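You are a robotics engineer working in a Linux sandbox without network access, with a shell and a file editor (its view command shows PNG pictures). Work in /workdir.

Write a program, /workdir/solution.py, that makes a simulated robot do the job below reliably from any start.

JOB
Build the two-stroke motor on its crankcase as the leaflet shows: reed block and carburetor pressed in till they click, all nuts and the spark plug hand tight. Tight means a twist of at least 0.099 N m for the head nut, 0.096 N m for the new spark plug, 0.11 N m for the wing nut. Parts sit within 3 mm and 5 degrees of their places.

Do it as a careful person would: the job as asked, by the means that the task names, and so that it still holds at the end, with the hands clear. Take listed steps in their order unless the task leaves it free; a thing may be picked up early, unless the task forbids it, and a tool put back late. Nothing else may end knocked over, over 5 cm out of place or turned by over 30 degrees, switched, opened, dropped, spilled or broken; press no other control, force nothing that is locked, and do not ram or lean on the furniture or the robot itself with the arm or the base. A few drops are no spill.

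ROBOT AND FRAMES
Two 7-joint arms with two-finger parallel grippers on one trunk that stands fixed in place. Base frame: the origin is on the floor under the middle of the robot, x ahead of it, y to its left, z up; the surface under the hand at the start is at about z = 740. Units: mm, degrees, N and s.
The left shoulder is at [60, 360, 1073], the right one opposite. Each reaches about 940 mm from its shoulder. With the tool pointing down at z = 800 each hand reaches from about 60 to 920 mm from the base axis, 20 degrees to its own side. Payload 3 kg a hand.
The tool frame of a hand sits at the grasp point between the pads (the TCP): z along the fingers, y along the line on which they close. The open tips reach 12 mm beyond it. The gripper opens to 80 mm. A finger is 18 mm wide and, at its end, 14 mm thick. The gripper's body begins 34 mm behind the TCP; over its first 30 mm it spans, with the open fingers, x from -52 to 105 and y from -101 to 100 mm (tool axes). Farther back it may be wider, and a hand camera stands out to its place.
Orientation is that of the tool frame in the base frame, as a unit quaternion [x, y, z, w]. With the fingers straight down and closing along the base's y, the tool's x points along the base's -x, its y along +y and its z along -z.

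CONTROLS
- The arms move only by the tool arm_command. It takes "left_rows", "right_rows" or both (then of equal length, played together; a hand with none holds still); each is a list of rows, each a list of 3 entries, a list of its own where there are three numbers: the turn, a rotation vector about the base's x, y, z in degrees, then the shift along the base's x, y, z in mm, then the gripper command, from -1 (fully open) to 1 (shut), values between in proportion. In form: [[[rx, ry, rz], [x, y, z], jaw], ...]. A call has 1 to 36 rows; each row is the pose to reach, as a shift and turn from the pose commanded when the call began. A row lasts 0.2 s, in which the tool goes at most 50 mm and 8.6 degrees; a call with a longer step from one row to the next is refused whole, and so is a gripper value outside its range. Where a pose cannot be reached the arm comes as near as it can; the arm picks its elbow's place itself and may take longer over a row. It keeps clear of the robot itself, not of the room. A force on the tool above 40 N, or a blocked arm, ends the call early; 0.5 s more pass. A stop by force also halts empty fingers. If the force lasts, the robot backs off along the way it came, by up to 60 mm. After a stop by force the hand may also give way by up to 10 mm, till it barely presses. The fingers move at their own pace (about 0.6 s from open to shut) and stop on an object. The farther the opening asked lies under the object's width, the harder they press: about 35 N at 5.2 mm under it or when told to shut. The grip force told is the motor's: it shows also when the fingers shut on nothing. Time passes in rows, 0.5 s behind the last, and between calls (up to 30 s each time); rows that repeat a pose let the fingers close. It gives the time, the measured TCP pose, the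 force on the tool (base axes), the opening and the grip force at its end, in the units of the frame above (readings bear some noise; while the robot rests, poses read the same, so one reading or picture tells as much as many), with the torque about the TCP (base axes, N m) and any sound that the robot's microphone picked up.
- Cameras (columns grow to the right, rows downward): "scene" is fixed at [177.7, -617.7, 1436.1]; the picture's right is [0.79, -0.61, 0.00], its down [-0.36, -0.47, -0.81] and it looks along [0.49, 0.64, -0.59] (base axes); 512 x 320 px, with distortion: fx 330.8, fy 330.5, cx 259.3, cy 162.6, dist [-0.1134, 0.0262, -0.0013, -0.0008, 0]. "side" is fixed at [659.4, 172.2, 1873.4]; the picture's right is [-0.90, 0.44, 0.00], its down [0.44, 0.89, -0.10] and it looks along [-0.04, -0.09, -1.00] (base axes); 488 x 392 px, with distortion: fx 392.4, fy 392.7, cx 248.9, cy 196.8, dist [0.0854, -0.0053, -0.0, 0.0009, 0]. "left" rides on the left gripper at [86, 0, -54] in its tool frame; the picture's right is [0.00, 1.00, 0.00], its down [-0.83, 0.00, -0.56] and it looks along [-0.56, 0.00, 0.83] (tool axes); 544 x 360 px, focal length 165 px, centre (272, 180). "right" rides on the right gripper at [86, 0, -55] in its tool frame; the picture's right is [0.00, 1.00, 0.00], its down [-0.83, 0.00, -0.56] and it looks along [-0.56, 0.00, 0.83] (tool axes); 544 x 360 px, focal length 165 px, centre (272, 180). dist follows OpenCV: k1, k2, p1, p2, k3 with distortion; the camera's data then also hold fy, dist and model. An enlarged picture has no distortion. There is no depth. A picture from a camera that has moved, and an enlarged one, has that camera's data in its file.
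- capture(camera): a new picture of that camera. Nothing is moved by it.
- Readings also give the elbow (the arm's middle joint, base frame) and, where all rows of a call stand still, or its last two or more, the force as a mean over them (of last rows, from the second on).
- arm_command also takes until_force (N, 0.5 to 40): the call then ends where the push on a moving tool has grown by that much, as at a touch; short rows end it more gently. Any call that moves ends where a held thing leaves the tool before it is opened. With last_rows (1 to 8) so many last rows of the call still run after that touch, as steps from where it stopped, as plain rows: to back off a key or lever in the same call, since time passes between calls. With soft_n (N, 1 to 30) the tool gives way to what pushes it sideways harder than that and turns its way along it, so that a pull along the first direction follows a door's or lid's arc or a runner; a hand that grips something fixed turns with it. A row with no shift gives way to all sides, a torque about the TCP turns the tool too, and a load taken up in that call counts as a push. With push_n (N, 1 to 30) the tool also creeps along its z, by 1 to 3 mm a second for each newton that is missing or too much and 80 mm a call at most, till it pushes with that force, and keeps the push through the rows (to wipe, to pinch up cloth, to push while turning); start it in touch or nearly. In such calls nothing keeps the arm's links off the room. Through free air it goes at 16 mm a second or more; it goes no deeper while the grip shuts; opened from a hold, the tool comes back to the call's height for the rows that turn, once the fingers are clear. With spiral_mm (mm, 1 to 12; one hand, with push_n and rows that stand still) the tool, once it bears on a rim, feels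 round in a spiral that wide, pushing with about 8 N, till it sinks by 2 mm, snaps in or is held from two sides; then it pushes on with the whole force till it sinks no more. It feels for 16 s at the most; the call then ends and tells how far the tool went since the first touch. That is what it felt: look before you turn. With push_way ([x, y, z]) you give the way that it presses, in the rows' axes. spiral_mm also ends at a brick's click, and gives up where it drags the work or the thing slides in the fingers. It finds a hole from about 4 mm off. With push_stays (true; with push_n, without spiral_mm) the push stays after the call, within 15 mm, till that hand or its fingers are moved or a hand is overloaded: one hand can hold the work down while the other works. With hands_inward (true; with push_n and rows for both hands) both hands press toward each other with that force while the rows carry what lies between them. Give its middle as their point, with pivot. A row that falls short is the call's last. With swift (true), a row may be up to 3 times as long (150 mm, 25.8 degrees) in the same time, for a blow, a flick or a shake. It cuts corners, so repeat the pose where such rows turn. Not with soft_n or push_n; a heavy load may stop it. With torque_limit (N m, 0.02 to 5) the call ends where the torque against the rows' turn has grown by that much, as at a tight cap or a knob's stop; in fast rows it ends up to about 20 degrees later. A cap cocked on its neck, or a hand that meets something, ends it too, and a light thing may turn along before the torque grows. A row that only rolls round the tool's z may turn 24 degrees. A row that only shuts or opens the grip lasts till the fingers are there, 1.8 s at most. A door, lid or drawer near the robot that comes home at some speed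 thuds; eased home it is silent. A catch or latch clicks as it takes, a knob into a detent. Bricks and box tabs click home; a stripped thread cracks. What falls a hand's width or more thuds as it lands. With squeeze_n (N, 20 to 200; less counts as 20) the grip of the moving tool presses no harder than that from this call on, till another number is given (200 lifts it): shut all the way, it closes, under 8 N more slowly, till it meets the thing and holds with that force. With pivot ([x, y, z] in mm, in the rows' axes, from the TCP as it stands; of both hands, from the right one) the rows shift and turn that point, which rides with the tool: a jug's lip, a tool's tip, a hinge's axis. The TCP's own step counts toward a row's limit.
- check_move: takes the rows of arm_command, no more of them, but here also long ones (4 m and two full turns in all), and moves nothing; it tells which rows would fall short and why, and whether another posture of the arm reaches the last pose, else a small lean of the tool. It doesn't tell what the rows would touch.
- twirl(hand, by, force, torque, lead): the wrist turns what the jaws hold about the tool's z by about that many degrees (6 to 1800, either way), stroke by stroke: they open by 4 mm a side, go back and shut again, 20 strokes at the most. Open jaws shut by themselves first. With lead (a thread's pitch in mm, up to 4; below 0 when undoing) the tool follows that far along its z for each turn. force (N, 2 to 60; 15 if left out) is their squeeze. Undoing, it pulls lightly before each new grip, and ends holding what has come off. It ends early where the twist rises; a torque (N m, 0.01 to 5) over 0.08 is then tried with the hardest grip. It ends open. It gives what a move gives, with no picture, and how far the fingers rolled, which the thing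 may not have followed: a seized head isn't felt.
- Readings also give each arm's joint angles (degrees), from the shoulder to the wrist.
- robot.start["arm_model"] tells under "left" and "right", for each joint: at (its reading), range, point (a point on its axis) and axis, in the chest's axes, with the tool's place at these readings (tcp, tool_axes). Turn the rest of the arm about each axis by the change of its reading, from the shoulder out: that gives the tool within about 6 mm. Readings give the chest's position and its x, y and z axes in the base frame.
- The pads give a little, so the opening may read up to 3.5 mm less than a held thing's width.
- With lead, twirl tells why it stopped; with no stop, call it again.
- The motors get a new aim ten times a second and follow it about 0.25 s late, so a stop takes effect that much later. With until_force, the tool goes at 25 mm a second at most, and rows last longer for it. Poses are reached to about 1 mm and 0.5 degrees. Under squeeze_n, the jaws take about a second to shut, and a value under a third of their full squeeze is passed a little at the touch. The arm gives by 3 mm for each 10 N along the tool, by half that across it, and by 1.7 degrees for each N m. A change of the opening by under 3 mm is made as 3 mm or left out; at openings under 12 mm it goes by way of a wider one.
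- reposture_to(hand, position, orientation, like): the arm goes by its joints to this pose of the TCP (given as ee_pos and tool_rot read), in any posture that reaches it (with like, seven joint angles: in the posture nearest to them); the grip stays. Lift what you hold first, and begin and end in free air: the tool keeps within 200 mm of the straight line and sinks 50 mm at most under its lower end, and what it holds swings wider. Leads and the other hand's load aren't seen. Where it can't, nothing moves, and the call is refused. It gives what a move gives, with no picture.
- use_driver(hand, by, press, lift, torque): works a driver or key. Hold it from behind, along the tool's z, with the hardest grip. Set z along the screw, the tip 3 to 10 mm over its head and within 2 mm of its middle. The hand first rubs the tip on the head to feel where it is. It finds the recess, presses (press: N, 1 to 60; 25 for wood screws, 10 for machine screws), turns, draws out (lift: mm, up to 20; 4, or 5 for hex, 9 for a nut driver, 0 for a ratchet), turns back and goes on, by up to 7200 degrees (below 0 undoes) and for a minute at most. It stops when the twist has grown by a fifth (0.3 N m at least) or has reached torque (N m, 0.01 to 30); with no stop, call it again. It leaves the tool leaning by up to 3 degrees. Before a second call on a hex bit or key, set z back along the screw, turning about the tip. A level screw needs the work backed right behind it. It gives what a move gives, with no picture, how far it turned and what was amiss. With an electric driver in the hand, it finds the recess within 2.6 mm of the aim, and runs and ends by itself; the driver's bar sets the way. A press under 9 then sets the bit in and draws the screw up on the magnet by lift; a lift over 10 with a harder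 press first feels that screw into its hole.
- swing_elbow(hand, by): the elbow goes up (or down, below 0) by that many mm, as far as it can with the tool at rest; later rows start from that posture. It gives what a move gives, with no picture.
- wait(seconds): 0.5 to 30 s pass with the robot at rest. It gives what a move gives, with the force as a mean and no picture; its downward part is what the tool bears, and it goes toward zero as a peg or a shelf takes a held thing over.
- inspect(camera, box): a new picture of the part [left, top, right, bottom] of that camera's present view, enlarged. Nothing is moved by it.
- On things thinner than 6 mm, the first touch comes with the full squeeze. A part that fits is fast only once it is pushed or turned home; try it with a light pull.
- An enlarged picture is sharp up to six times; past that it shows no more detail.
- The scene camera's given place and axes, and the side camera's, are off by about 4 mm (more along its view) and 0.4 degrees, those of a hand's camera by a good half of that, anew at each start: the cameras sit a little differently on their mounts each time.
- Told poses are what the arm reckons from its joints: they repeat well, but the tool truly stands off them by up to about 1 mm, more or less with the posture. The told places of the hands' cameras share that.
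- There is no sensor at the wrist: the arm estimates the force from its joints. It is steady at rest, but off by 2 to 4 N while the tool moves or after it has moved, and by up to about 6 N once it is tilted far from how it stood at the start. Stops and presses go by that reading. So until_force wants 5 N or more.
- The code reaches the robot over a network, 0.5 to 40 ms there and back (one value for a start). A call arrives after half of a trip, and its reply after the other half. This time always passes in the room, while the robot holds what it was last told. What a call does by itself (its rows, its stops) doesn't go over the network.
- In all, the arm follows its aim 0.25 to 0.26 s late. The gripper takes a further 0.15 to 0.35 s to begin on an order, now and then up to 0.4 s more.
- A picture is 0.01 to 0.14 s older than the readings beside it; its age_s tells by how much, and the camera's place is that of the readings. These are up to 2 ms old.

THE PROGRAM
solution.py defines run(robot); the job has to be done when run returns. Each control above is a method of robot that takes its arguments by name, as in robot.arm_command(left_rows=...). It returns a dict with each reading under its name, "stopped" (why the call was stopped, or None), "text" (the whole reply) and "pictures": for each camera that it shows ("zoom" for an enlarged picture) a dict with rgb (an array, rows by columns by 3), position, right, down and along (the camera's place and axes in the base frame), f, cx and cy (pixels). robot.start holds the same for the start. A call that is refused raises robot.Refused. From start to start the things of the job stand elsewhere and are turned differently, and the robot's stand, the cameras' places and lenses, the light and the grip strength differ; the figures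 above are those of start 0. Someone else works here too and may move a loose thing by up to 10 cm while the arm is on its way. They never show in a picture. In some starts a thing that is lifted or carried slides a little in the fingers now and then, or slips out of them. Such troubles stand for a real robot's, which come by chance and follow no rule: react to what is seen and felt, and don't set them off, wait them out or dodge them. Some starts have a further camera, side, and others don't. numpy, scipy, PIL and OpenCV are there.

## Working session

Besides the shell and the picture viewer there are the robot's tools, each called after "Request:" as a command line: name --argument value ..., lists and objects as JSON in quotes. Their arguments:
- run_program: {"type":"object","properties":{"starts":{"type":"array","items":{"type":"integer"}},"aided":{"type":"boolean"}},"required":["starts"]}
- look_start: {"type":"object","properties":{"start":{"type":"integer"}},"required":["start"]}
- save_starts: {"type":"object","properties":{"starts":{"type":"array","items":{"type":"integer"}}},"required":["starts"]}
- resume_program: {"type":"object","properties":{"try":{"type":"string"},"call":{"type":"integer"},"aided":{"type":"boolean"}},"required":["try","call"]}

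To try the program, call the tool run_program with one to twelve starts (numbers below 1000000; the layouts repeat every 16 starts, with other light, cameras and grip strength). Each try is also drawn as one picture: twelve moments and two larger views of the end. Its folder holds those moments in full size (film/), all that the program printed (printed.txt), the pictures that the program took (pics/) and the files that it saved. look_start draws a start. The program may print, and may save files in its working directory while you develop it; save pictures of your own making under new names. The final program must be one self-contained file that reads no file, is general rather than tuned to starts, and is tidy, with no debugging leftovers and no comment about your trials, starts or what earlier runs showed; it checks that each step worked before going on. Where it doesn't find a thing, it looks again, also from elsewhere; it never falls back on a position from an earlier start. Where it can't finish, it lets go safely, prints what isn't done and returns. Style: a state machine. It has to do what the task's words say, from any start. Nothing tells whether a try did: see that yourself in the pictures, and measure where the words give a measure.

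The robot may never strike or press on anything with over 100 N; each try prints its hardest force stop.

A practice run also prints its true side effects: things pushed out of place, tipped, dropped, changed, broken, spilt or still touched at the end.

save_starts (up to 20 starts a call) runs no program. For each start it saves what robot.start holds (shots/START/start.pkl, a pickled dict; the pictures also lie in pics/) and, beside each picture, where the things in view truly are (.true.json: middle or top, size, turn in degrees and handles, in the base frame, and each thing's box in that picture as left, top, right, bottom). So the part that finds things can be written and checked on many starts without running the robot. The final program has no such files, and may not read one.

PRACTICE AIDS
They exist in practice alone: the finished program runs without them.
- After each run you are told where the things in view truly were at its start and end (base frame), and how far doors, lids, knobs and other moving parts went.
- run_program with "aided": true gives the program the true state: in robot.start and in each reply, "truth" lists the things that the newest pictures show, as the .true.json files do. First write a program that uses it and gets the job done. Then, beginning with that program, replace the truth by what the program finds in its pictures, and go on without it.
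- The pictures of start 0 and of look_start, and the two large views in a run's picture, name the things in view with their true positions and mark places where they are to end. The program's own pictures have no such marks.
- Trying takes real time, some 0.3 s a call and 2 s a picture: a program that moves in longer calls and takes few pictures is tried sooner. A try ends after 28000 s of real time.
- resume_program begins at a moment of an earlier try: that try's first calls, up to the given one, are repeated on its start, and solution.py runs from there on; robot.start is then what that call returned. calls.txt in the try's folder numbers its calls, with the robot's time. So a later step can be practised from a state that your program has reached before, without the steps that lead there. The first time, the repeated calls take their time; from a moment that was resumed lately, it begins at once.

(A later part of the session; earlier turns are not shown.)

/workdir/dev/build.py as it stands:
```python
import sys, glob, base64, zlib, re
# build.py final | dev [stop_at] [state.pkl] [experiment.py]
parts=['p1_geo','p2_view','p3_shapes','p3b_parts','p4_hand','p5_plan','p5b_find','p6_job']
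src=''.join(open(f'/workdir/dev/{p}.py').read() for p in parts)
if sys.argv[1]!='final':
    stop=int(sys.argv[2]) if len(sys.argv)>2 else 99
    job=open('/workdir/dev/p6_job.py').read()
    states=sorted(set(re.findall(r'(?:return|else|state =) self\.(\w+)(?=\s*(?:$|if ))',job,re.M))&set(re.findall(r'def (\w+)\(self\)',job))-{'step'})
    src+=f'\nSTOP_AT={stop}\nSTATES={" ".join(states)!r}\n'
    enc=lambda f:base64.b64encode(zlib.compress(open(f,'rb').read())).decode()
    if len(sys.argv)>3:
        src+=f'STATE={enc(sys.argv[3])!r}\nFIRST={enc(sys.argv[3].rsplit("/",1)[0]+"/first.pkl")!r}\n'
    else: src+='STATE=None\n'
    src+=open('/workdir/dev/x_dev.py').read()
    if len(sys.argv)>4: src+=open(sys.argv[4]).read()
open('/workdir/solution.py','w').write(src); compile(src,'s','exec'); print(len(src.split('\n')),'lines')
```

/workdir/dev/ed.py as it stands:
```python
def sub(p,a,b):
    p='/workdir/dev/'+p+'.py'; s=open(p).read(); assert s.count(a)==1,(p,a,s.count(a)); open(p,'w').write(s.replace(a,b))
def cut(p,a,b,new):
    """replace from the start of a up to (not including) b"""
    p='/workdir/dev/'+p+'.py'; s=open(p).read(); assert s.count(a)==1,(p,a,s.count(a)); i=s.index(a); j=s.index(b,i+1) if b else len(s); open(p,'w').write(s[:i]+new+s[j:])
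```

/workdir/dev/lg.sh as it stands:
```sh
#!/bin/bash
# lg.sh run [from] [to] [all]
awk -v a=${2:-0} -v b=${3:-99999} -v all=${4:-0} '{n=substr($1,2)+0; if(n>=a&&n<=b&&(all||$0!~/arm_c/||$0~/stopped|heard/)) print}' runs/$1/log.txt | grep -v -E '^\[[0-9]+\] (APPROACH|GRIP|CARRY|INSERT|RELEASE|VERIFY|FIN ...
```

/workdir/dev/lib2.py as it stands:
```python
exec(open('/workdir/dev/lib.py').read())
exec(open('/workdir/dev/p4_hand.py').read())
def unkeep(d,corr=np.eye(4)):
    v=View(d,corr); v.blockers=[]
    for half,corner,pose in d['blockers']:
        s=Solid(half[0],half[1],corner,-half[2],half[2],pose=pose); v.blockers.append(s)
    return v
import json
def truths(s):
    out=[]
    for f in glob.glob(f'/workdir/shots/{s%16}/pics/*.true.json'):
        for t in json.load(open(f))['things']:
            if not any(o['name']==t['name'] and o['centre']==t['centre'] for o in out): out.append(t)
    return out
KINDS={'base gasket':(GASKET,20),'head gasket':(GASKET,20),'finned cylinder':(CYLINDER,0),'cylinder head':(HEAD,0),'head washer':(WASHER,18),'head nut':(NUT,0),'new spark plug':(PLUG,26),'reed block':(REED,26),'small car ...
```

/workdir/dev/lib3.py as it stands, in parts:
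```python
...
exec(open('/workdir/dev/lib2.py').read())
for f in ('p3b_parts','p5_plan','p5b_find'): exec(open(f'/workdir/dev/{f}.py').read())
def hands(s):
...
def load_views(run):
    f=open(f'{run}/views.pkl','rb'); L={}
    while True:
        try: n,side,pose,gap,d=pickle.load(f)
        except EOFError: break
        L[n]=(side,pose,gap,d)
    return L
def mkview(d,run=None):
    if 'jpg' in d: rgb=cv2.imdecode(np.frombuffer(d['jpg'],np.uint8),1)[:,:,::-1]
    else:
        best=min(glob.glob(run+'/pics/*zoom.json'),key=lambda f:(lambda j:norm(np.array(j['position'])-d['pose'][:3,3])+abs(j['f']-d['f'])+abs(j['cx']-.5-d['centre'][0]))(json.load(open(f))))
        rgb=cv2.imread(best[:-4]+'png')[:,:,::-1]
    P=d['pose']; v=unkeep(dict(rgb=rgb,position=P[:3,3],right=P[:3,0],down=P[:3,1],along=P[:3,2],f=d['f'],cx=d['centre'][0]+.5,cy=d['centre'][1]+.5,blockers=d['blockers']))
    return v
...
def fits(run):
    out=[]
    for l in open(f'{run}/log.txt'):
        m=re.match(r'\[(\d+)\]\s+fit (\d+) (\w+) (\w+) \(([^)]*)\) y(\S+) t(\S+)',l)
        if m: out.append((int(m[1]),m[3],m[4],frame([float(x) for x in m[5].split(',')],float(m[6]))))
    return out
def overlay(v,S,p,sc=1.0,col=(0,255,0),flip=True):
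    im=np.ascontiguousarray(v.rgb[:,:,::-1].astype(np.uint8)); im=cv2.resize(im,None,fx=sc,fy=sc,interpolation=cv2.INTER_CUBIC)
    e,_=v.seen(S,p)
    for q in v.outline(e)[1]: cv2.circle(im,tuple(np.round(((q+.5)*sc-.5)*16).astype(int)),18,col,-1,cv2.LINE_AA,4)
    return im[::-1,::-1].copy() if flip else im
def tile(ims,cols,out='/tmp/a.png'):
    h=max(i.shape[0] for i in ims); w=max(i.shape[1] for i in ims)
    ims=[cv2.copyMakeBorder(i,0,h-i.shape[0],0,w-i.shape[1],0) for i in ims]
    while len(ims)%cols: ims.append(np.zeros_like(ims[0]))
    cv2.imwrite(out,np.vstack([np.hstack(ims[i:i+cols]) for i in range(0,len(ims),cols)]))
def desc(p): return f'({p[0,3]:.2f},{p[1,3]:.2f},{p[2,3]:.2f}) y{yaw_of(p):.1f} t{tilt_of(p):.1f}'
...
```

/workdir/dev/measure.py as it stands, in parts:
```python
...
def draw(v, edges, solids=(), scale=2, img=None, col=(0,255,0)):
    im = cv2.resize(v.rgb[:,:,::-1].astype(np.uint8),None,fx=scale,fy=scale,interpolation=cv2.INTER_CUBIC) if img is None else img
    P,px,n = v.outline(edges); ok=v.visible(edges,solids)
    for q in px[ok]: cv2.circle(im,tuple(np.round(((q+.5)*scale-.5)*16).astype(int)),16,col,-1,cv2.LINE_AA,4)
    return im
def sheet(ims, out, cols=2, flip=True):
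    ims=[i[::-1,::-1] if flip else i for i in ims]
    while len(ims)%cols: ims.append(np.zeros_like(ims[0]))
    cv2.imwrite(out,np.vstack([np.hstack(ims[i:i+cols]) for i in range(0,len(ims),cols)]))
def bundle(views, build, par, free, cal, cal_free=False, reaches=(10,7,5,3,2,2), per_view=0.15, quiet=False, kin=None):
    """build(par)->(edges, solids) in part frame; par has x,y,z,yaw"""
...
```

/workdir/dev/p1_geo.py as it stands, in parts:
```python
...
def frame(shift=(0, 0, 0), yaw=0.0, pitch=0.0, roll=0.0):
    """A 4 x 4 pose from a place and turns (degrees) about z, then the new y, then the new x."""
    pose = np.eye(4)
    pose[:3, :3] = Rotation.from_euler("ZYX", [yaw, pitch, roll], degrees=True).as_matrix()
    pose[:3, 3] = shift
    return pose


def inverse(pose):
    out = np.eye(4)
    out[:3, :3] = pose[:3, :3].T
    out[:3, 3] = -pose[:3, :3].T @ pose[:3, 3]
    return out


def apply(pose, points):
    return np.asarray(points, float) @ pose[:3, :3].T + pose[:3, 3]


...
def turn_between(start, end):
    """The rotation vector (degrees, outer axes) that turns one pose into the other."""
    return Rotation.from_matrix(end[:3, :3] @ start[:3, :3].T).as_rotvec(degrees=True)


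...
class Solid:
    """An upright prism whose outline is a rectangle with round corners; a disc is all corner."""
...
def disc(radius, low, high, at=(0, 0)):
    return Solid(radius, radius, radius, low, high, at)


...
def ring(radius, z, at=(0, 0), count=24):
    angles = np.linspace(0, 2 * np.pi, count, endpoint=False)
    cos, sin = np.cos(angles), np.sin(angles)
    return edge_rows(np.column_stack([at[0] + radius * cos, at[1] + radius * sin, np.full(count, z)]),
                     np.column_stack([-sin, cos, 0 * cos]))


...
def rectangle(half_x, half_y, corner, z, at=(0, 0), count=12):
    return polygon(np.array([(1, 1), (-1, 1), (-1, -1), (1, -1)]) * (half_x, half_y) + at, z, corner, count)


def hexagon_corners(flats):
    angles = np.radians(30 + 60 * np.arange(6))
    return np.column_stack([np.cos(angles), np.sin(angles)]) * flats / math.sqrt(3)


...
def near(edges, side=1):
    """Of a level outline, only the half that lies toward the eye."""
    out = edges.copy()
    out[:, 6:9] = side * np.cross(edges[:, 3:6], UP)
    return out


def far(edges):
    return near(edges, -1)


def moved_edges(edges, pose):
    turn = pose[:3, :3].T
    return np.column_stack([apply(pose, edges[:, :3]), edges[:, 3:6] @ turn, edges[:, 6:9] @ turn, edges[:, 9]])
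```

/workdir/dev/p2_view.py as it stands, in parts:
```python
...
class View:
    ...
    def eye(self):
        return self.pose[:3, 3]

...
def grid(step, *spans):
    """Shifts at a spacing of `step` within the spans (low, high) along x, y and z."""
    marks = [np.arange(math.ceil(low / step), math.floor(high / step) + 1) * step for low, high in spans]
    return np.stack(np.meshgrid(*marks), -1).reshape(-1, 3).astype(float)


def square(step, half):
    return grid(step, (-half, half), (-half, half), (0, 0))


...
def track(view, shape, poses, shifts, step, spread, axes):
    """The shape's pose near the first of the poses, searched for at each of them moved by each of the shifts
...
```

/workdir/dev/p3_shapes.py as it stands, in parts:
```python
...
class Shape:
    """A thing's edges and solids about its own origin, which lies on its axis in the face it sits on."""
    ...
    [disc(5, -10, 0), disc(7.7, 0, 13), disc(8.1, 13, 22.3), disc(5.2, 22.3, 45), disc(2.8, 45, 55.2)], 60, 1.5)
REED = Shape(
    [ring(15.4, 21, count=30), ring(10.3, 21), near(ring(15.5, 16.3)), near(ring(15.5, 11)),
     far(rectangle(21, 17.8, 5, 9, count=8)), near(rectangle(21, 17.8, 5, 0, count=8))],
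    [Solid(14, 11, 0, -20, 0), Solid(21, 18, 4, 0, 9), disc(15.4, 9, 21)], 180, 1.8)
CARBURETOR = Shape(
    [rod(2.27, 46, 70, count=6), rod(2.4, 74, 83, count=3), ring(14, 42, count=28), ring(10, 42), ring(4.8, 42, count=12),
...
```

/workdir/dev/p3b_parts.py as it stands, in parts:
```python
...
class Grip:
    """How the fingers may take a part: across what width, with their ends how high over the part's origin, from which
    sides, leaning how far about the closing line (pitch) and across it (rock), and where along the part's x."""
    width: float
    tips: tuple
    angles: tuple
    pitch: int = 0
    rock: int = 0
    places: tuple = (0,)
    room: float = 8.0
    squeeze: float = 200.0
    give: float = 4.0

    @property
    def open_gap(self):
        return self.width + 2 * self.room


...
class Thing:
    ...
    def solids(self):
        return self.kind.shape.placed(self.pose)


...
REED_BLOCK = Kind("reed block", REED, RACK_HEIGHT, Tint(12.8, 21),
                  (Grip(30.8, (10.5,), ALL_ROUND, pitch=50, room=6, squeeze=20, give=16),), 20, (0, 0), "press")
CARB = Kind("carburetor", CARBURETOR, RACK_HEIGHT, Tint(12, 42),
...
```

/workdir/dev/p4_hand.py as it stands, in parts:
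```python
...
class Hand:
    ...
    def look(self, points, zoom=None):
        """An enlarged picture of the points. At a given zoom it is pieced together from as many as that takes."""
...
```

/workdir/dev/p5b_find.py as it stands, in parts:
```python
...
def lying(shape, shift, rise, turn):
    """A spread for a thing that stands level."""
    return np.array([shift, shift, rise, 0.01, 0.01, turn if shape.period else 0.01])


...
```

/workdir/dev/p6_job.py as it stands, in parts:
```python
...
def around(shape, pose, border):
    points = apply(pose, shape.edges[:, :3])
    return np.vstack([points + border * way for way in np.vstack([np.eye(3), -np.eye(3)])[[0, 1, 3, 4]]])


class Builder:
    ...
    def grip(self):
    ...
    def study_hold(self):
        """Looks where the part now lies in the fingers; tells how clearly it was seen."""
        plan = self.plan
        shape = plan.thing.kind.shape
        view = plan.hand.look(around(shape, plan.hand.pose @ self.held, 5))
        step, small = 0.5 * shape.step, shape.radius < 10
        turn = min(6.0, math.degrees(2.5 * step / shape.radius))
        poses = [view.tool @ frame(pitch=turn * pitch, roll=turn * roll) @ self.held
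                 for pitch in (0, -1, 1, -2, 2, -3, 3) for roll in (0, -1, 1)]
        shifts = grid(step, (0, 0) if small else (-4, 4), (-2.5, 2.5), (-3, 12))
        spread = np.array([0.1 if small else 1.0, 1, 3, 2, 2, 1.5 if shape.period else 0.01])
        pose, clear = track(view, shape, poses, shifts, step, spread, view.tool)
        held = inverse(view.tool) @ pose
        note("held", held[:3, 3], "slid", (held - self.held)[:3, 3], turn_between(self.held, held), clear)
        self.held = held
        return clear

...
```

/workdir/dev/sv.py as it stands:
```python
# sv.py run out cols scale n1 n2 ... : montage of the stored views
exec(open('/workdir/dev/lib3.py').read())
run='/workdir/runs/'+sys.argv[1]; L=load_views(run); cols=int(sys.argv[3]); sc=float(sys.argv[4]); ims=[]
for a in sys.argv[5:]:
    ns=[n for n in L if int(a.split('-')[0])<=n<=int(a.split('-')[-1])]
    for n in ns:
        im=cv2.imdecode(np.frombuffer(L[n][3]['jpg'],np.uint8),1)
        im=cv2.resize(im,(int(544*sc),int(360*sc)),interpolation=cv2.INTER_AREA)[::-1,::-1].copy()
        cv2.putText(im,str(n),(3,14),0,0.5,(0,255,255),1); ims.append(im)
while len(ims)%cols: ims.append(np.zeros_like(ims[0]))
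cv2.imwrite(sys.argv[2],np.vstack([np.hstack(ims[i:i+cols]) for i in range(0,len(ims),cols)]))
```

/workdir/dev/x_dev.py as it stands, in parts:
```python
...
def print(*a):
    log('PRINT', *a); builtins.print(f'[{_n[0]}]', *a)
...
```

```bash
cd /workdir; W=200 dev/lg.sh 018_start0 374 999 1 | grep -v 'fit '; python dev/sv.py 018_start0 /tmp/a.png 3 0.8 378 384-399
```

```text
[374] arm_c r 9 {'until_force': 10} [910.4, -227.5, 790.3] F [-0.2, -2.4, 0.2] M [0.07, 0.16, 0.21] gap 42.6 0.1 t 1284.0 
[375] NOTE before [-18.58 -0.23 19.24] plan [-17.92 -0. 17.92]
[376] arm_c r 1 {'squeeze_n': 20} [909.9, -227.5, 790.9] F [-0.1, -2.4, 2.2] M [-0.04, 0.02, 0.23] gap 21.8 17.7 t 1286.0 
[377] arm_c r 5 [909.4, -227.5, 815.8] F [-0.2, -1.5, -0.1] M [-0.02, 0.08, 0.1] gap 20.8 18.4 t 1287.6 
[378] NOTE held [-21.61 -1.61 20.55] slid [-3.03 -1.61 1.31] [4.57 -1.72 -3.3 ] 0.43
[379] wait r 0 {'seconds': 3} [909.4, -227.8, 815.6] F [-0.3, -1.5, -0.1] M [0.0, 0.1, 0.1] gap 20.8 18.6 t 1291.3 
[380] NOTE held [-22.04 -1.74 20.76] slid [-0.43 -0.13 0.21] [0.71 -0.14 -0.02] 0.45
[381] wait r 0 {'seconds': 3} [909.4, -227.8, 815.6] F [-0.3, -1.5, -0.2] M [-0.01, 0.09, 0.09] gap 20.8 18.7 t 1295.1 
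[382] NOTE held [-22.36 -2.45 20.72] slid [-0.32 -0.71 -0.04] [1.2 -0.63 1.13] 0.42
[383] wait r 0 {'seconds': 3} [909.4, -227.8, 815.6] F [-0.3, -1.4, -0.2] M [0.0, 0.07, 0.09] gap 20.8 18.7 t 1298.8 
[384] NOTE held [-22.45 -2.89 20.58] slid [-0.09 -0.45 -0.14] [1.13 -0.57 1.3 ] 0.42
[385] arm_c r 19 [535.9, 0.5, 825.7] F [-0.4, -2.1, 0.0] M [-0.13, 0.05, -0.16] gap 20.8 18.7 t 1303.5 
[386] NOTE held [-22.81 -2.94 20.76] slid [-0.36 -0.05 0.19] [0.23 -0.06 0.18] 0.4
[387] arm_c r 1 [535.7, 0.4, 825.9] F [-1.2, -1.7, 0.1] M [-0.03, -0.16, -0.13] gap 20.8 19.0 t 1304.4 
[387] P (535.74,0.14,794.92) y-30.2 t0.2
[387] T 250.11010304177069 121.50610227539755
[388] arm_c l 22 [576.2, 149.5, 1076.0] F [-0.7, -0.5, 1.2] M [-0.02, -0.05, -0.07] gap 80.0 0.2 t 1308.3 
[389] T 122.12602289279516 84.88908808519759
[390] arm_c l 11 [576.8, 150.0, 1076.4] F [-0.9, -0.6, 0.8] M [0.02, -0.1, -0.15] gap 80.0 0.1 t 1309.4 
[392] arm_c l 16 [390.0, 330.0, 1112.4] F [-0.8, -2.4, 0.4] M [0.32, -0.16, -0.15] gap 80.0 0.1 t 1313.3 
[392] SET_DOWN reed block 13
[393] arm_c r 2 [535.0, -0.3, 798.8] F [-1.7, -0.9, 0.5] M [-0.03, -0.2, 0.08] gap 20.8 19.0 t 1314.3 
[394] arm_c r 10 {'until_force': 6} [535.6, 0.4, 788.9] F [-0.7, -0.9, -0.1] M [-0.19, -0.34, 0.07] gap 20.8 18.6 t 1316.8 
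[395] arm_c r 1 [535.6, 0.4, 788.8] F [-0.7, -0.8, 0.3] M [-0.19, -0.34, 0.07] gap 42.9 0.0 t 1318.0 
[396] arm_c r 3 [535.5, 0.3, 828.4] F [-1.0, -1.0, -0.3] M [-0.11, -0.11, 0.05] gap 42.9 0.1 t 1319.1 
[397] END 53
```

View /tmp/a.png

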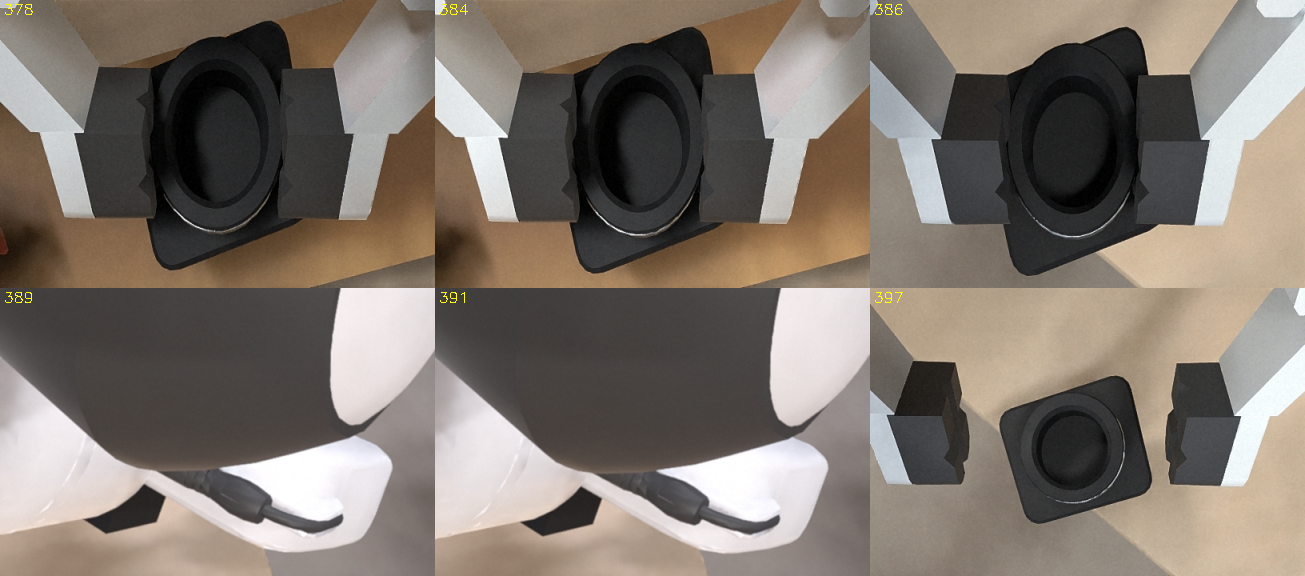

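```bash
cd /workdir; cat > /tmp/t.py <<'EOF'
exec(open('/workdir/dev/lib3.py').read())
run='/workdir/runs/018_start0'; L=load_views(run)
V=[mkview(L[n][3]) for n in (371,375,397)]
F=fits(run); print([(n,w,desc(p)) for n,w,s,p in F][:3])
def build(p):
    e=[ring(p['r1'],p['z1'],count=30),ring(p['r2'],21,count=24),near(ring(15.5,p['z3'])),near(ring(15.5,p['z4'])),rectangle(p['hx'],p['hy'],p['c'],p['z5'],count=8),near(rectangle(p['hx'],p['hy'],p['c'],0,count=8))]
    return np.vstack(e),REED.solids
par=dict(x=910.3,y=-227.5,z=765,yaw=73.6,r1=15.4,z1=21,r2=10.3,z3=16.3,z4=11,hx=21,hy=17.8,c=5,z5=9)
p,c,E,S=bundle(V[:2],build,par,['x','y','yaw','r1','z1','r2','z3','z4','hx','hy','z5'],np.zeros(6),reaches=(5,4,3,2,2))
g=lambda v:(setattr(v,'rgb',np.clip((v.rgb/255)**0.55*255,0,255)),v)[1]
sheet([draw(g(v),E,S,2)[:,150:950] if i else draw(g(v),E,S,3)[150:870,450:1250] for i,v in enumerate(V[:2])],'/tmp/a.png')
EOF
python /tmp/t.py
```

```text
[(371, 'approach', '(910.50,-227.69,764.89) y73.6 t0.0'), (375, 'grip', '(910.22,-227.10,763.28) y73.5 t0.0'), (378, 'study_hold', '(909.46,-225.38,785.64) y79.1 t0.0')]
{'x': 910.56, 'y': -227.47, 'yaw': 73.65, 'r1': 15.19, 'z1': 21.25, 'r2': 10.18, 'z3': 31.73, 'z4': 31.73, 'hx': 20.75, 'hy': 17.83, 'z5': 8.99}
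 cal [0. 0. 0. 0. 0. 0.]  med res [0.35 0.39] offs [0.17 0.17]
```

View /tmp/a.png

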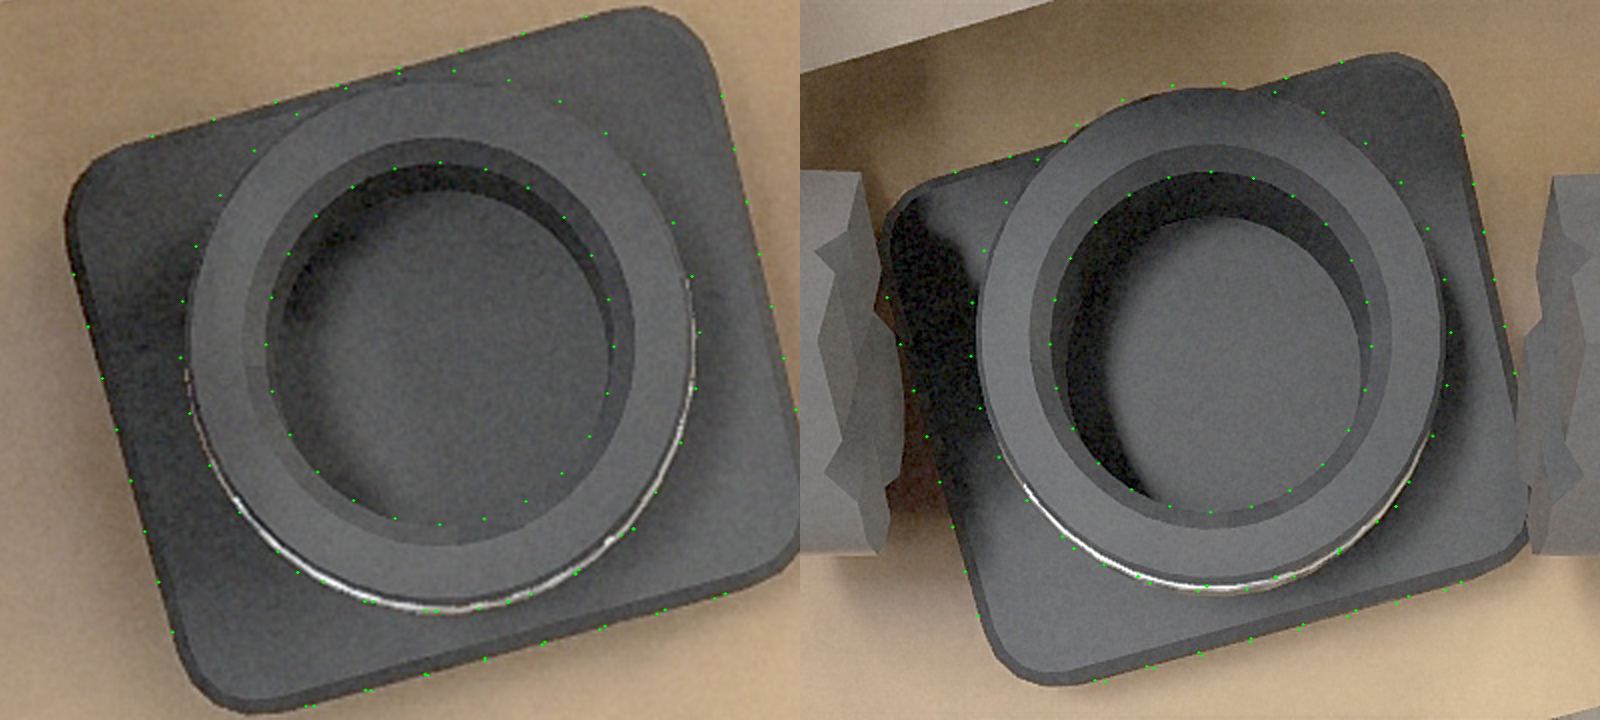

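```bash
cd /workdir; cat > /tmp/e.py <<'EOF'
exec(open('/workdir/dev/ed.py').read())
sub('p1_geo','def hexagon_corners(','''def round_corners(half_x, half_y, corner, z, count=4):
    arcs = moved_edges(ring(corner, z, count=4 * count), frame(yaw=45 / count))
    arcs[:, :2] += np.sign(arcs[:, :2]) * (half_x - corner, half_y - corner)
    return arcs


def hexagon_corners(''')
EOF
python /tmp/e.py
cat > /tmp/t.py <<'EOF'
exec(open('/workdir/dev/lib3.py').read())
run='/workdir/runs/018_start0'; L=load_views(run)
V=[mkview(L[n][3]) for n in (371,375)]
def rr(hx,hy,c,z): return np.vstack([rectangle(hx,hy,c,z,count=8),round_corners(hx,hy,c,z)])
def build(p):
    e=[ring(p['r1'],21,count=30),ring(p['r2'],21,count=24),ring(p['r3'],p['z3'],count=24),far(ring(p['r3'],p['z6'],count=16)),near(ring(15.4,p['z4'])),far(rr(p['hx'],p['hy'],p['c'],p['z5'])),near(rr(p['hx'],p['hy'],p['c'],0.7)),rr(p['hx']-p['ch'],p['hy']-p['ch'],p['c']-p['ch'],9)]
    return np.vstack(e),[Solid(20,17,4,0,8),disc(14.3,9,21)]
par=dict(x=910.5,y=-227.5,z=765,yaw=73.6,r1=14.3,r2=11.7,r3=10.2,z3=19.5,z4=16.3,hx=21,hy=18,c=5,z5=8.2,z6=11,ch=0.8)
p,c,E,S=bundle(V[:2],build,par,['x','y','yaw','r1','r2','r3','z3','z4','hx','hy','c','z6','ch'],np.zeros(6),reaches=(4,3,2,2))
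g=lambda v:(setattr(v,'rgb',np.clip((v.rgb/255)**0.55*255,0,255)),v)[1]
sheet([draw(g(v),E,S,1.5)[:,110:710] if i else draw(g(v),E,S,2.25)[110:650,300:900] for i,v in enumerate(V[:2])],'/tmp/a.png')
EOF
python /tmp/t.py
```

```text
{'x': 910.44, 'y': -227.42, 'yaw': 73.65, 'r1': 14.85, 'r2': 11.49, 'r3': 10.2, 'z3': 19.5, 'z4': 23.57, 'hx': 20.86, 'hy': 17.87, 'c': 5.38, 'z6': 11.0, 'ch': 0.12}
 cal [0. 0. 0. 0. 0. 0.]  med res [0.19 0.45] offs [0.21 0.21]
```

View /tmp/a.png

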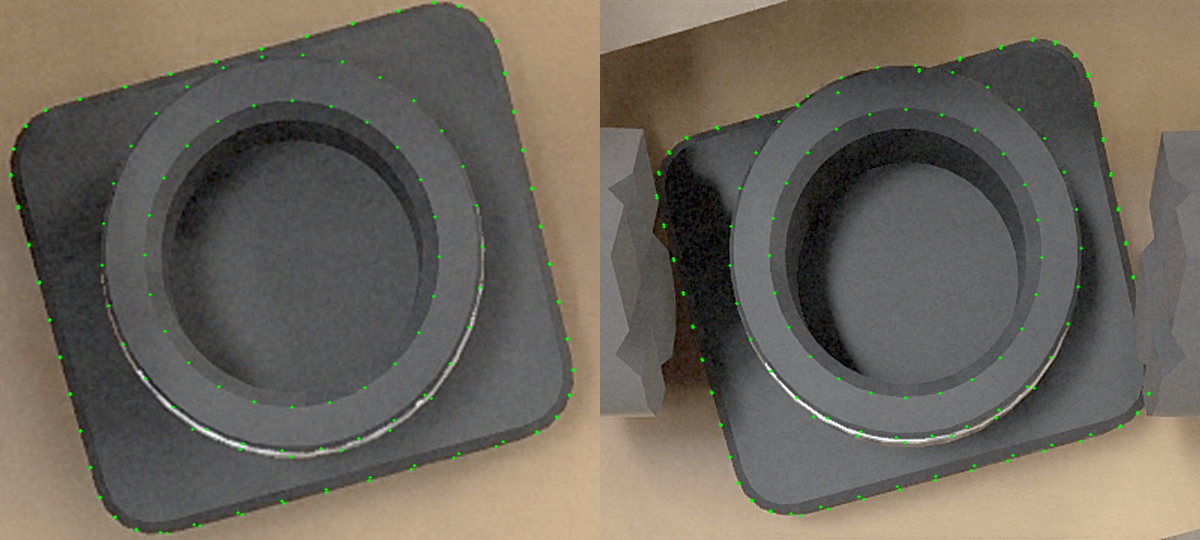

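```bash
cd /workdir; cat > /tmp/e.py <<'EOF'
exec(open('/workdir/dev/ed.py').read())
cut('p3_shapes','REED = Shape(','CARBURETOR = Shape(','''FLANGE = Shape(
    [side(outline(20.9, 17.9, 5.4, z, count=count)) for side, z in ((far, 8.2), (near, 0.7))
     for outline, count in ((rectangle, 8), (round_corners, 5))],
    [Solid(14, 11, 0, -20, 0), Solid(20.7, 17.7, 5.4, 0, 8.2), disc(18, 9, 21)], 180, 1.8)
REED = Shape(
    [FLANGE.edges, ring(14.8, 21, count=30), ring(11.5, 21), far(ring(10.2, 19.5)), near(ring(15.5, 16.3)), near(ring(15.5, 11))],
    [*FLANGE.solids[:2], disc(14.8, 9, 19.5)], 180, 1.8)
''')
sub('p3b_parts','''    give: float = 4.0
''','''    give: float = 4.0
    held_shape: Shape = None
''')
sub('p3b_parts','squeeze=20, give=16),), 20','squeeze=20, give=16, held_shape=FLANGE),),\n                  20')
sub('p6_job','''        shape = plan.thing.kind.shape
        view = plan.hand.look(around(shape, plan.hand.pose @ self.held, 5))''','''        shape = plan.grip.held_shape or plan.thing.kind.shape
        view = plan.hand.look(around(shape, plan.hand.pose @ self.held, 5))''')
EOF
python /tmp/e.py
cat > /tmp/t.py <<'EOF'
exec(open('/workdir/dev/lib3.py').read())
run='/workdir/runs/018_start0'; L=load_views(run)
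P=frame((910.5,-227.69,764.89),73.6)
P,c=track(mkview(L[375][3]),REED,[P],square(.6,3),.6,lying(REED,3,2,3),np.eye(4)); print(desc(P),c)
held=inverse(L[375][1])@P; held[1,3]=0; shape=FLANGE; ims=[]
for n in (378,380,384,386):
    view=mkview(L[n][3]); view.tool=L[n][1]
    step, small = 0.5 * shape.step, shape.radius < 10
    turn = min(6.0, math.degrees(2.5 * step / shape.radius))
    poses = [view.tool @ frame(pitch=turn * pitch, roll=turn * roll) @ held for pitch in (0, -1, 1, -2, 2, -3, 3) for roll in (0, -1, 1)]
    shifts = grid(step, (0, 0) if small else (-4, 4), (-2.5, 2.5), (-3, 12))
    spread = np.array([0.1 if small else 1.0, 1, 3, 2, 2, 1.5 if shape.period else 0.01])
    pose, clear = track(view, shape, poses, shifts, step, spread, view.tool)
    h=inverse(view.tool)@pose; print(n,(h-held)[:3,3],turn_between(held,h),clear, 'tip',apply(h,(0,0,-10))-apply(held,(0,0,-10)))
    view.rgb=(view.rgb/255)**.55*255; ims.append(overlay(view,shape,pose))
tile(ims[::3],2)
EOF
python /tmp/t.py;  python dev/build.py dev 99 runs/016_start0/state_367.pkl
```

```text
(910.31,-227.17,764.97) y73.7 t0.0 0.6894862926084038
378 [-0.58 -2.71 -1.82] [ 4.71  0.79 -3.44] 0.6023617798401932 tip [-0.49 -2.88 -1.73]
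380 [-0.7  -2.68 -1.72] [ 4.69 -0.15 -3.65] 0.5529651249117119 tip [-0.72 -2.81 -1.75]
384 [-0.67 -2.62 -1.69] [ 4.74  0.59 -3.5 ] 0.5652839160870521 tip [-0.6  -2.78 -1.62]
386 [-0.38 -1.69 -1.6 ] [ 4.92 -1.51 -3.51] 0.500791076794191 tip [-0.57 -1.85 -1.79]
1537 lines
```

View /tmp/a.png

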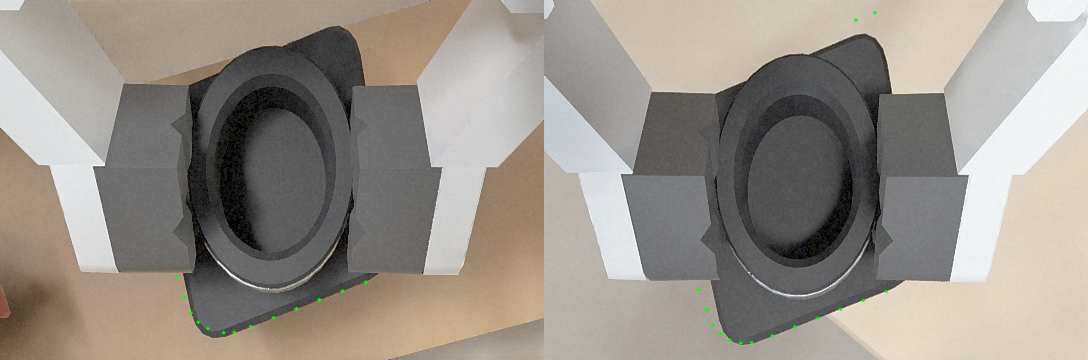

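```bash
cd /workdir; cat > /tmp/e.py <<'EOF'
exec(open('/workdir/dev/ed.py').read())
sub('p3_shapes','disc(18, 9, 21)], 180, 1.8)','disc(14.8, 9, 19.5)], 180, 1.8)')
sub('p3_shapes','[*FLANGE.solids[:2], disc(14.8, 9, 19.5)], 180, 1.8)','FLANGE.solids, 180, 1.8)')
EOF
python /tmp/e.py; python /tmp/t.py;  python dev/build.py dev 99 runs/016_start0/state_367.pkl
```

```text
(910.31,-227.17,764.97) y73.7 t0.0 0.6894862926084038
378 [-1.9  -3.12  0.05] [ 2.07 -0.12 -2.29] 0.4275428356178147 tip [-1.91 -3.1   0.03]
380 [-1.77 -3.02 -0.  ] [ 1.86  0.32 -2.68] 0.43417483729333095 tip [-1.73 -2.92  0.04]
384 [-1.58 -2.92 -0.14] [ 1.88  0.48 -2.37] 0.39804358130952844 tip [-1.51 -2.86 -0.08]
386 [-1.29 -1.75  0.15] [ 2.29  0.53 -1.92] 0.3345636379463524 tip [-1.23 -1.8   0.22]
1537 lines
```

Request:
resume_program --try "016_start0" --call 367 --aided true

```text
start 0: the program ran to its end; ended at 1498 s after 152 calls; force stops 0; side effects: ts wing is still touched; picture: runs/019_start0/film.png
truly, at the start (base frame, mm): base gasket middle [676.0, 365.0, 761.0], turned -98.0 degrees; finned cylinder middle [785.0, 240.0, 766.0], turned -101.0 degrees; head gasket middle [659.0, 246.0, 761.0], turned -98.0 degrees; cylinder head middle [776.0, 393.0, 754.0], turned -99.0 degrees; head washer middle [607.0, 390.0, 760.0], turned -98.0 degrees; head washer middle [599.0, 340.0, 760.0], turned -98.0 degrees; head washer middle [592.0, 291.0, 760.0], turned -98.0 degrees; head washer middle [585.0, 241.0, 760.0], turned -98.0 degrees; filter dish middle [754.0, -153.0, 745.0], turned -104.0 degrees; pleated filter middle [804.0, -238.0, 754.0], turned -108.0 degrees; filter cover middle [721.0, -350.0, 745.0], turned -101.0 degrees; head nut middle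 [603.0, -137.0, 746.0], turned -53.0 degrees; head nut middle [674.0, -187.0, 746.0], turned -42.0 degrees; head nut middle [648.0, -97.0, 746.0], turned -31.0 degrees; head nut middle [614.0, -288.0, 746.0], turned -33.0 degrees; new spark plug middle [929.0, -164.0, 789.0], turned -106.0 degrees
truly, at the end (base frame, mm): finned cylinder middle [735.0, 88.0, 848.0], turned -90.0 degrees; cylinder head middle [735.0, 80.0, 889.0], turned -90.0 degrees; head washer middle [755.0, 107.0, 901.0], turned 6.0 degrees; head washer middle [715.0, 53.0, 901.0], turned 22.0 degrees; head washer middle [715.0, 108.0, 901.0], turned -24.0 degrees; head washer middle [755.0, 54.0, 901.0], turned -39.0 degrees; filter dish middle [735.0, -21.0, 889.0], turned -153.0 degrees; pleated filter middle [735.0, -21.0, 900.0], turned -112.0 degrees; filter cover middle [735.0, -21.0, 912.0], turned -61.0 degrees; head nut middle [755.0, 53.0, 909.0], turned -38.0 degrees; head nut middle [755.0, 107.0, 909.0], turned -2.0 degrees; head nut middle [715.0, 107.0, 909.0], turned 33.0 degrees; head nut middle [715.0, 53.0, 909.0], turned -90.0 degrees; new spark plug middle [735.0, 80.0, 926.0], turned -135.0 degrees; reed block middle [735.0, -22.0, 821.0], turned 92.0 degrees; small carburetor middle [730.0, -35.0, 879.0], turned -109.0 degrees
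[519] Not done: it has come off its thread and is still held
```

```bash
cd /workdir; W=210 dev/lg.sh 019_start0 367 999 | grep -v -E 'fit [0-9]+ (study|verify)' | sed -E 's/; the commanded pose.*//'
```

```text
[368] CHOOSE reed block 13
[368] plan right 45 (909.32,-227.23,764.90) y73.6 t0.0 hold (0.00,0.00,25.35) y75.0 t45.0 rock 0.0 yaw 60 rel 0.0 spot (535.13,0.00,759.93) y-90.2 t0.0
[371] fit 1 approach REED (910.25,-227.87,764.90) y73.6 t0.0 moved [-0.14 0.44 -0. -0. 0. 0.02] [0.74]
[375] fit 2 grip REED (910.69,-227.30,765.11) y73.8 t0.0 moved [0.44 0.57 0.21 -0. -0. 0.16] [0.69]
[375] NOTE before [-16.92 -0.2 18.05] plan [-17.92 -0. 17.92]
[378] NOTE held [-17.95 -0.28 18.52] slid [-1.03 -0.28 0.47] [2.26 0.39 -1.5 ] 0.34
[380] NOTE held [-20.21 0.86 20.72] slid [-2.26 1.15 2.19] [2.24 0.25 -1.1 ] 0.49
[380] SET_DOWN reed block 13
[384] CHOOSE reed block 13
[384] plan right 5 (535.80,0.03,759.93) y-30.3 t0.0 hold (0.00,0.00,22.50) y150.0 t0.0 rock 0.0 yaw 0 rel 0.0 spot False
[386] fit 5 approach REED (537.69,-0.33,759.90) y-35.1 t0.0 moved [-0.27 -0.36 -0.02 0. -0. 1.18] [0.67]
[390] fit 6 grip REED (537.11,0.27,758.51) y-34.6 t0.0 moved [-0.58 0.6 -1.4 -0. -0. 0.52] [0.62]
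[392] fit 7 grip REED (537.30,0.41,758.70) y-34.7 t0.0 moved [0.19 0.14 0.2 -0. -0. -0.05] [0.6]
[392] NOTE before [0.11 -0.16 23.55] plan [0. 0. 22.5]
[395] NOTE held [-0.36 0.22 22.09] slid [-0.48 0.22 -1.45] [4.04 -1.23 -4.31] 0.18
[397] NOTE held [-0.62 0.1 21.62] slid [-0.26 -0.12 -0.47] [3.75 -2.67 -2.39] 0.27
[398] fit 10 register ? (735.24,80.45,819.00) y-90.0 t0.0 moved [0.12 -0.09 -0. -0. -0. 0.04] [0.81]
[400] NOTE held [-0.09 -0.21 24.24] slid [0.54 -0.31 2.61] [-5.99 4.21 2.72] 0.75
[402] NOTE first down to 14.66 False
[403] NOTE down to 0.65 of 0.0
[403] PRESS reed block 13
[404] arm_c r 20 {'until_force': 30} [735.0, -21.6, 842.2] F [-15.5, -6.9, 26.4] M [-0.32, 0.22, 0.03] gap 28.2 22.2 t 1330.1 heard: snap
[404] NOTE pressed to -1.05
[409] NOTE verify [-0.06 -0.25 -0.28] [-0.49 -0.14 0.24] 0.59
[409] CHOOSE carburetor 14
[409] plan right 32 (890.01,-296.55,764.92) y-107.1 t0.0 hold (0.00,0.00,58.35) y-75.0 t20.0 rock 0.0 yaw 0 rel 0.0 spot False
[411] fit 13 approach CARBURETOR (890.98,-296.28,764.93) y-105.6 t0.0 moved [-0.23 0.27 0.01 0. 0. 1.55] [0.71]
[415] fit 14 grip CARBURETOR (890.07,-295.83,764.79) y-105.6 t0.0 moved [-0.91 0.45 -0.14 0. 0. -0.03] [0.72]
[415] NOTE before [-20.42 -0.22 54.54] plan [-19.96 0. 54.84]
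[418] NOTE held [-20.59 0.05 54.86] slid [-0.17 0.05 0.32] [-0.15 0.06 -0.02] 0.72
[420] NOTE held [-20.68 0.02 55.03] slid [-0.08 -0.03 0.17] [0.04 0.05 -0.05] 0.74
[421] fit 17 register ? (735.22,80.53,819.00) y-90.0 t0.0 moved [-0.02 0.07 -0. -0. -0. -0.01] [0.73]
[423] NOTE held [-20.44 -0.03 54.77] slid [0.24 -0.05 -0.26] [0.01 -0.01 0.09] 0.72
[425] NOTE first down to 4.33 False
[426] NOTE down to 0.83 of 0.0
[426] PRESS carburetor 14
[427] arm_c r 20 {'until_force': 30} [735.8, -21.4, 898.2] F [-7.3, -6.6, 23.0] M [-0.26, 0.11, 0.14] gap 4.2 35.3 t 1366.5 heard: snap
[427] NOTE pressed to -0.27
[432] NOTE verify [-0.09 -0.01 -0.47] [0.01 -0.01 0.49] 0.77
[432] CHOOSE filter dish 15
[432] plan right 10 (754.86,-152.82,738.84) y-0.0 t0.0 hold (0.00,0.00,14.00) y60.0 t0.0 rock 0.0 yaw 60 rel 0.0 spot False
[434] fit 20 approach DISH (754.31,-153.52,738.82) y-0.0 t0.0 moved [0.64 0.5 -0.02 -0. 0. 0. ] [0.76]
[438] fit 21 grip DISH (754.49,-152.71,738.71) y0.0 t0.0 moved [0.18 0.81 -0.1 0. -0. 0. ] [0.78]
[438] NOTE before [-0.12 -0.05 14.03] plan [0. 0. 14.]
[441] NOTE held [-0.1 0.08 14.35] slid [0.02 0.08 0.32] [-0.4 -0.14 -0. ] 0.74
[443] NOTE held [-0.19 0.06 14.43] slid [-0.08 -0.02 0.08] [0.04 -0.03 0. ] 0.7
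[444] fit 24 register ? (735.06,80.45,818.97) y-90.0 t0.0 moved [-0.16 -0.08 -0.03 0. -0. -0.03] [0.71]
[446] NOTE held [-0.21 0.09 14.46] slid [-0.03 0.02 0.03] [0.06 -0.02 0. ] 0.68
[448] NOTE first down to 36.56 False
[449] NOTE down to -0.44 of 0.0
[454] NOTE verify [0.21 0.05 0.45] [-0.27 0.78 -0. ] 0.74
[454] CHOOSE pleated filter 16
[454] plan right 0 (804.11,-237.66,738.98) y-0.0 t0.0 hold (0.00,0.00,24.00) y15.0 t0.0 rock 0.0 yaw 105 rel 0.0 spot False
[456] fit 27 approach FILTER (803.23,-237.67,738.96) y-0.0 t0.0 moved [0.32 -0. -0.03 -0. -0. -0. ] [0.79]
[460] fit 28 grip FILTER (803.70,-237.66,738.85) y-0.0 t0.0 moved [0.47 0. -0.11 0. -0. 0. ] [0.74]
[460] NOTE before [-0.33 -0.28 23.8 ] plan [0. -0. 24.]
[463] NOTE held [-0.47 -0.03 23.56] slid [-0.14 -0.03 -0.24] [0.21 -0.67 0. ] 0.69
[465] NOTE held [-0.51 -0.02 23.61] slid [-0.03 0.01 0.05] [-0.03 0.06 -0. ] 0.69
[466] fit 31 register ? (735.15,80.44,818.97) y-90.0 t0.0 moved [0.09 -0.01 -0.01 0. -0. 0.02] [0.68]
[468] NOTE held [-0.37 -0.01 23.56] slid [0.14 0.01 -0.05] [-0.01 -0.01 0. ] 0.69
[470] NOTE first down to 33.96 False
[471] NOTE down to 0.06 of 0.0
[476] NOTE verify [0.09 -0.06 1.21] [0.01 0.53 -0. ] 0.81
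[476] CHOOSE filter cover 17
[476] plan right 1 (721.58,-349.53,738.96) y0.0 t0.0 hold (0.00,0.00,14.00) y0.0 t0.0 rock 0.0 yaw 150 rel 0.0 spot False
[478] fit 34 approach COVER (722.56,-349.16,738.99) y-0.0 t0.0 moved [-0.22 0.37 0.03 -0. -0. -0. ] [0.79]
[482] fit 35 grip COVER (721.19,-349.36,738.67) y-0.0 t0.0 moved [-1.37 -0.21 -0.31 0. -0. 0. ] [0.74]
[484] fit 36 grip COVER (721.34,-349.22,739.37) y-0.0 t0.0 moved [0.15 0.15 0.69 0. -0. 0. ] [0.74]
[484] NOTE before [-0.75 0.29 13.4 ] plan [0. 0. 14.]
[487] NOTE held [-1.03 -0.03 13.81] slid [-0.28 -0.03 0.41] [0.37 -0.64 -0. ] 0.77
[489] NOTE held [-0.97 0.03 13.76] slid [0.05 0.05 -0.05] [0.09 -0.04 0. ] 0.65
[490] fit 39 register ? (735.20,80.45,818.97) y-89.9 t0.0 moved [0.05 0.01 0. -0. 0. 0.07] [0.7]
[492] NOTE held [-0.83 0.01 13.66] slid [0.15 -0.02 -0.1 ] [-0.04 0.13 -0. ] 0.65
[494] NOTE first down to 6.35 False
[495] NOTE down to -0.75 of 0.0
[500] NOTE verify [0.11 -0.19 -0.43] [-0.22 0.4 -0. ] 0.78
[500] CHOOSE wing nut 18
[500] plan right 1 (648.61,-375.39,739.08) y-64.3 t0.0 hold (0.00,0.00,17.00) y90.0 t0.0 rock 0.0 yaw 0 rel 0.0 spot False
[502] fit 42 approach WING_NUT (648.63,-375.39,739.09) y-64.3 t0.0 moved [0.03 -0. 0. -0. 0. 0.01] [0.53]
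[506] fit 43 grip WING_NUT (647.95,-375.98,739.19) y-64.2 t0.0 moved [-0.68 -0.6 0.11 0. -0. 0.05] [0.57]
[508] fit 44 grip WING_NUT (648.07,-375.96,739.21) y-64.2 t0.0 moved [0.11 0.03 0.02 0. -0. 0.01] [0.55]
[508] NOTE before [-0.12 -0.07 16.66] plan [0. 0. 17.]
[511] NOTE held [-0.01 -0.05 16.55] slid [0.12 -0.05 -0.11] [-0.15 -1.38 0.05] 0.47
[513] NOTE held [0.06 -0.08 16.53] slid [0.06 -0.03 -0.02] [0.02 0.1 0.07] 0.44
[514] fit 47 register ? (735.22,80.70,818.97) y-89.9 t0.0 moved [0.02 0.25 -0.01 -0. 0. -0. ] [0.69]
[516] NOTE held [-0.23 -0.05 16.77] slid [-0.29 0.03 0.24] [-0.1 0.25 -0.23] 0.5
[518] arm_c r 12 {'until_force': 6} [735.4, -21.3, 937.8] F [-1.1, -1.9, 1.4] M [-0.07, 0.23, -0.13] gap 29.8 34.6 t 1483.2 heard: pop, pop stopped in row 11 (right hand): the force on the tool changed by as mu
[518] NOTE first down to 5.05 True
[518] SCREW wing nut 18
[519] twirl r 0 {'by': 1800, 'force': 15, 'torque': 0.16, 'lead': 1.0} [735.3, -21.5, 937.9] F [-1.3, -2.6, 1.6] M [0.04, 0.17, -0.17] gap 30.1 20.4 t 1497.7 heard: snap fingers rolled: 87.0 strokes: 2 stopped:
[519] NOTE screwed to 5.16
[519] PRINT Not done: it has come off its thread and is still held
[519] END 275
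```

```bash
cd /workdir; W=420 dev/lg.sh 019_start0 514 999 1 | grep -v fit; grep -n "heard" runs/019_start0/log.txt | cut -c1-20,150-330; python dev/sv.py 019_start0 /tmp/a.png 3 0.8 432 476 500 511 514 516; ls runs/019_start0/film
```

```text
[515] arm_c r 3 [735.4, -21.4, 949.6] F [0.4, -0.7, 0.5] M [-0.03, 0.06, -0.12] gap 29.8 34.8 t 1479.2 
[516] NOTE held [-0.23 -0.05 16.77] slid [-0.29 0.03 0.24] [-0.1 0.25 -0.23] 0.5
[517] arm_c r 2 [735.5, -21.5, 945.4] F [-0.4, -1.8, 1.4] M [-0.07, 0.01, 0.13] gap 29.8 35.1 t 1480.3 
[518] arm_c r 12 {'until_force': 6} [735.4, -21.3, 937.8] F [-1.1, -1.9, 1.4] M [-0.07, 0.23, -0.13] gap 29.8 34.6 t 1483.2 heard: pop, pop stopped in row 11 (right hand): the force on the tool changed by as much as was asked; the commanded pose now lies on the row's line, as far along as the tool got
[518] NOTE first down to 5.05 True
[518] SCREW wing nut 18
[519] twirl r 0 {'by': 1800, 'force': 15, 'torque': 0.16, 'lead': 1.0} [735.3, -21.5, 937.9] F [-1.3, -2.6, 1.6] M [0.04, 0.17, -0.17] gap 30.1 20.4 t 1497.7 heard: snap fingers rolled: 87.0 strokes: 2 stopped: it has come off its thread and is still held
[519] NOTE screwed to 5.16
[519] PRINT Not done: it has come off its thread and is still held
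[519] END 275
58:[404]     arm_c r
98:[427]     arm_c r
248:[518]     arm_c topped in row 11 (right hand): the force on the tool changed by as much as was asked; the commanded pose now lies on the row's line, as far along as the tool got
251:[519]     twirl .1 20.4 t 1497.7 heard: snap fingers rolled: 87.0 strokes: 2 stopped: it has come off its thread and is still held
00_1265s.png
01_1265s.png
02_1332s.png
03_1332s.png
04_1332s.png
05_1403s.png
06_1403s.png
07_1478s.png
08_1478s.png
09_1478s.png
10_1498s.png
11_1498s.png
```

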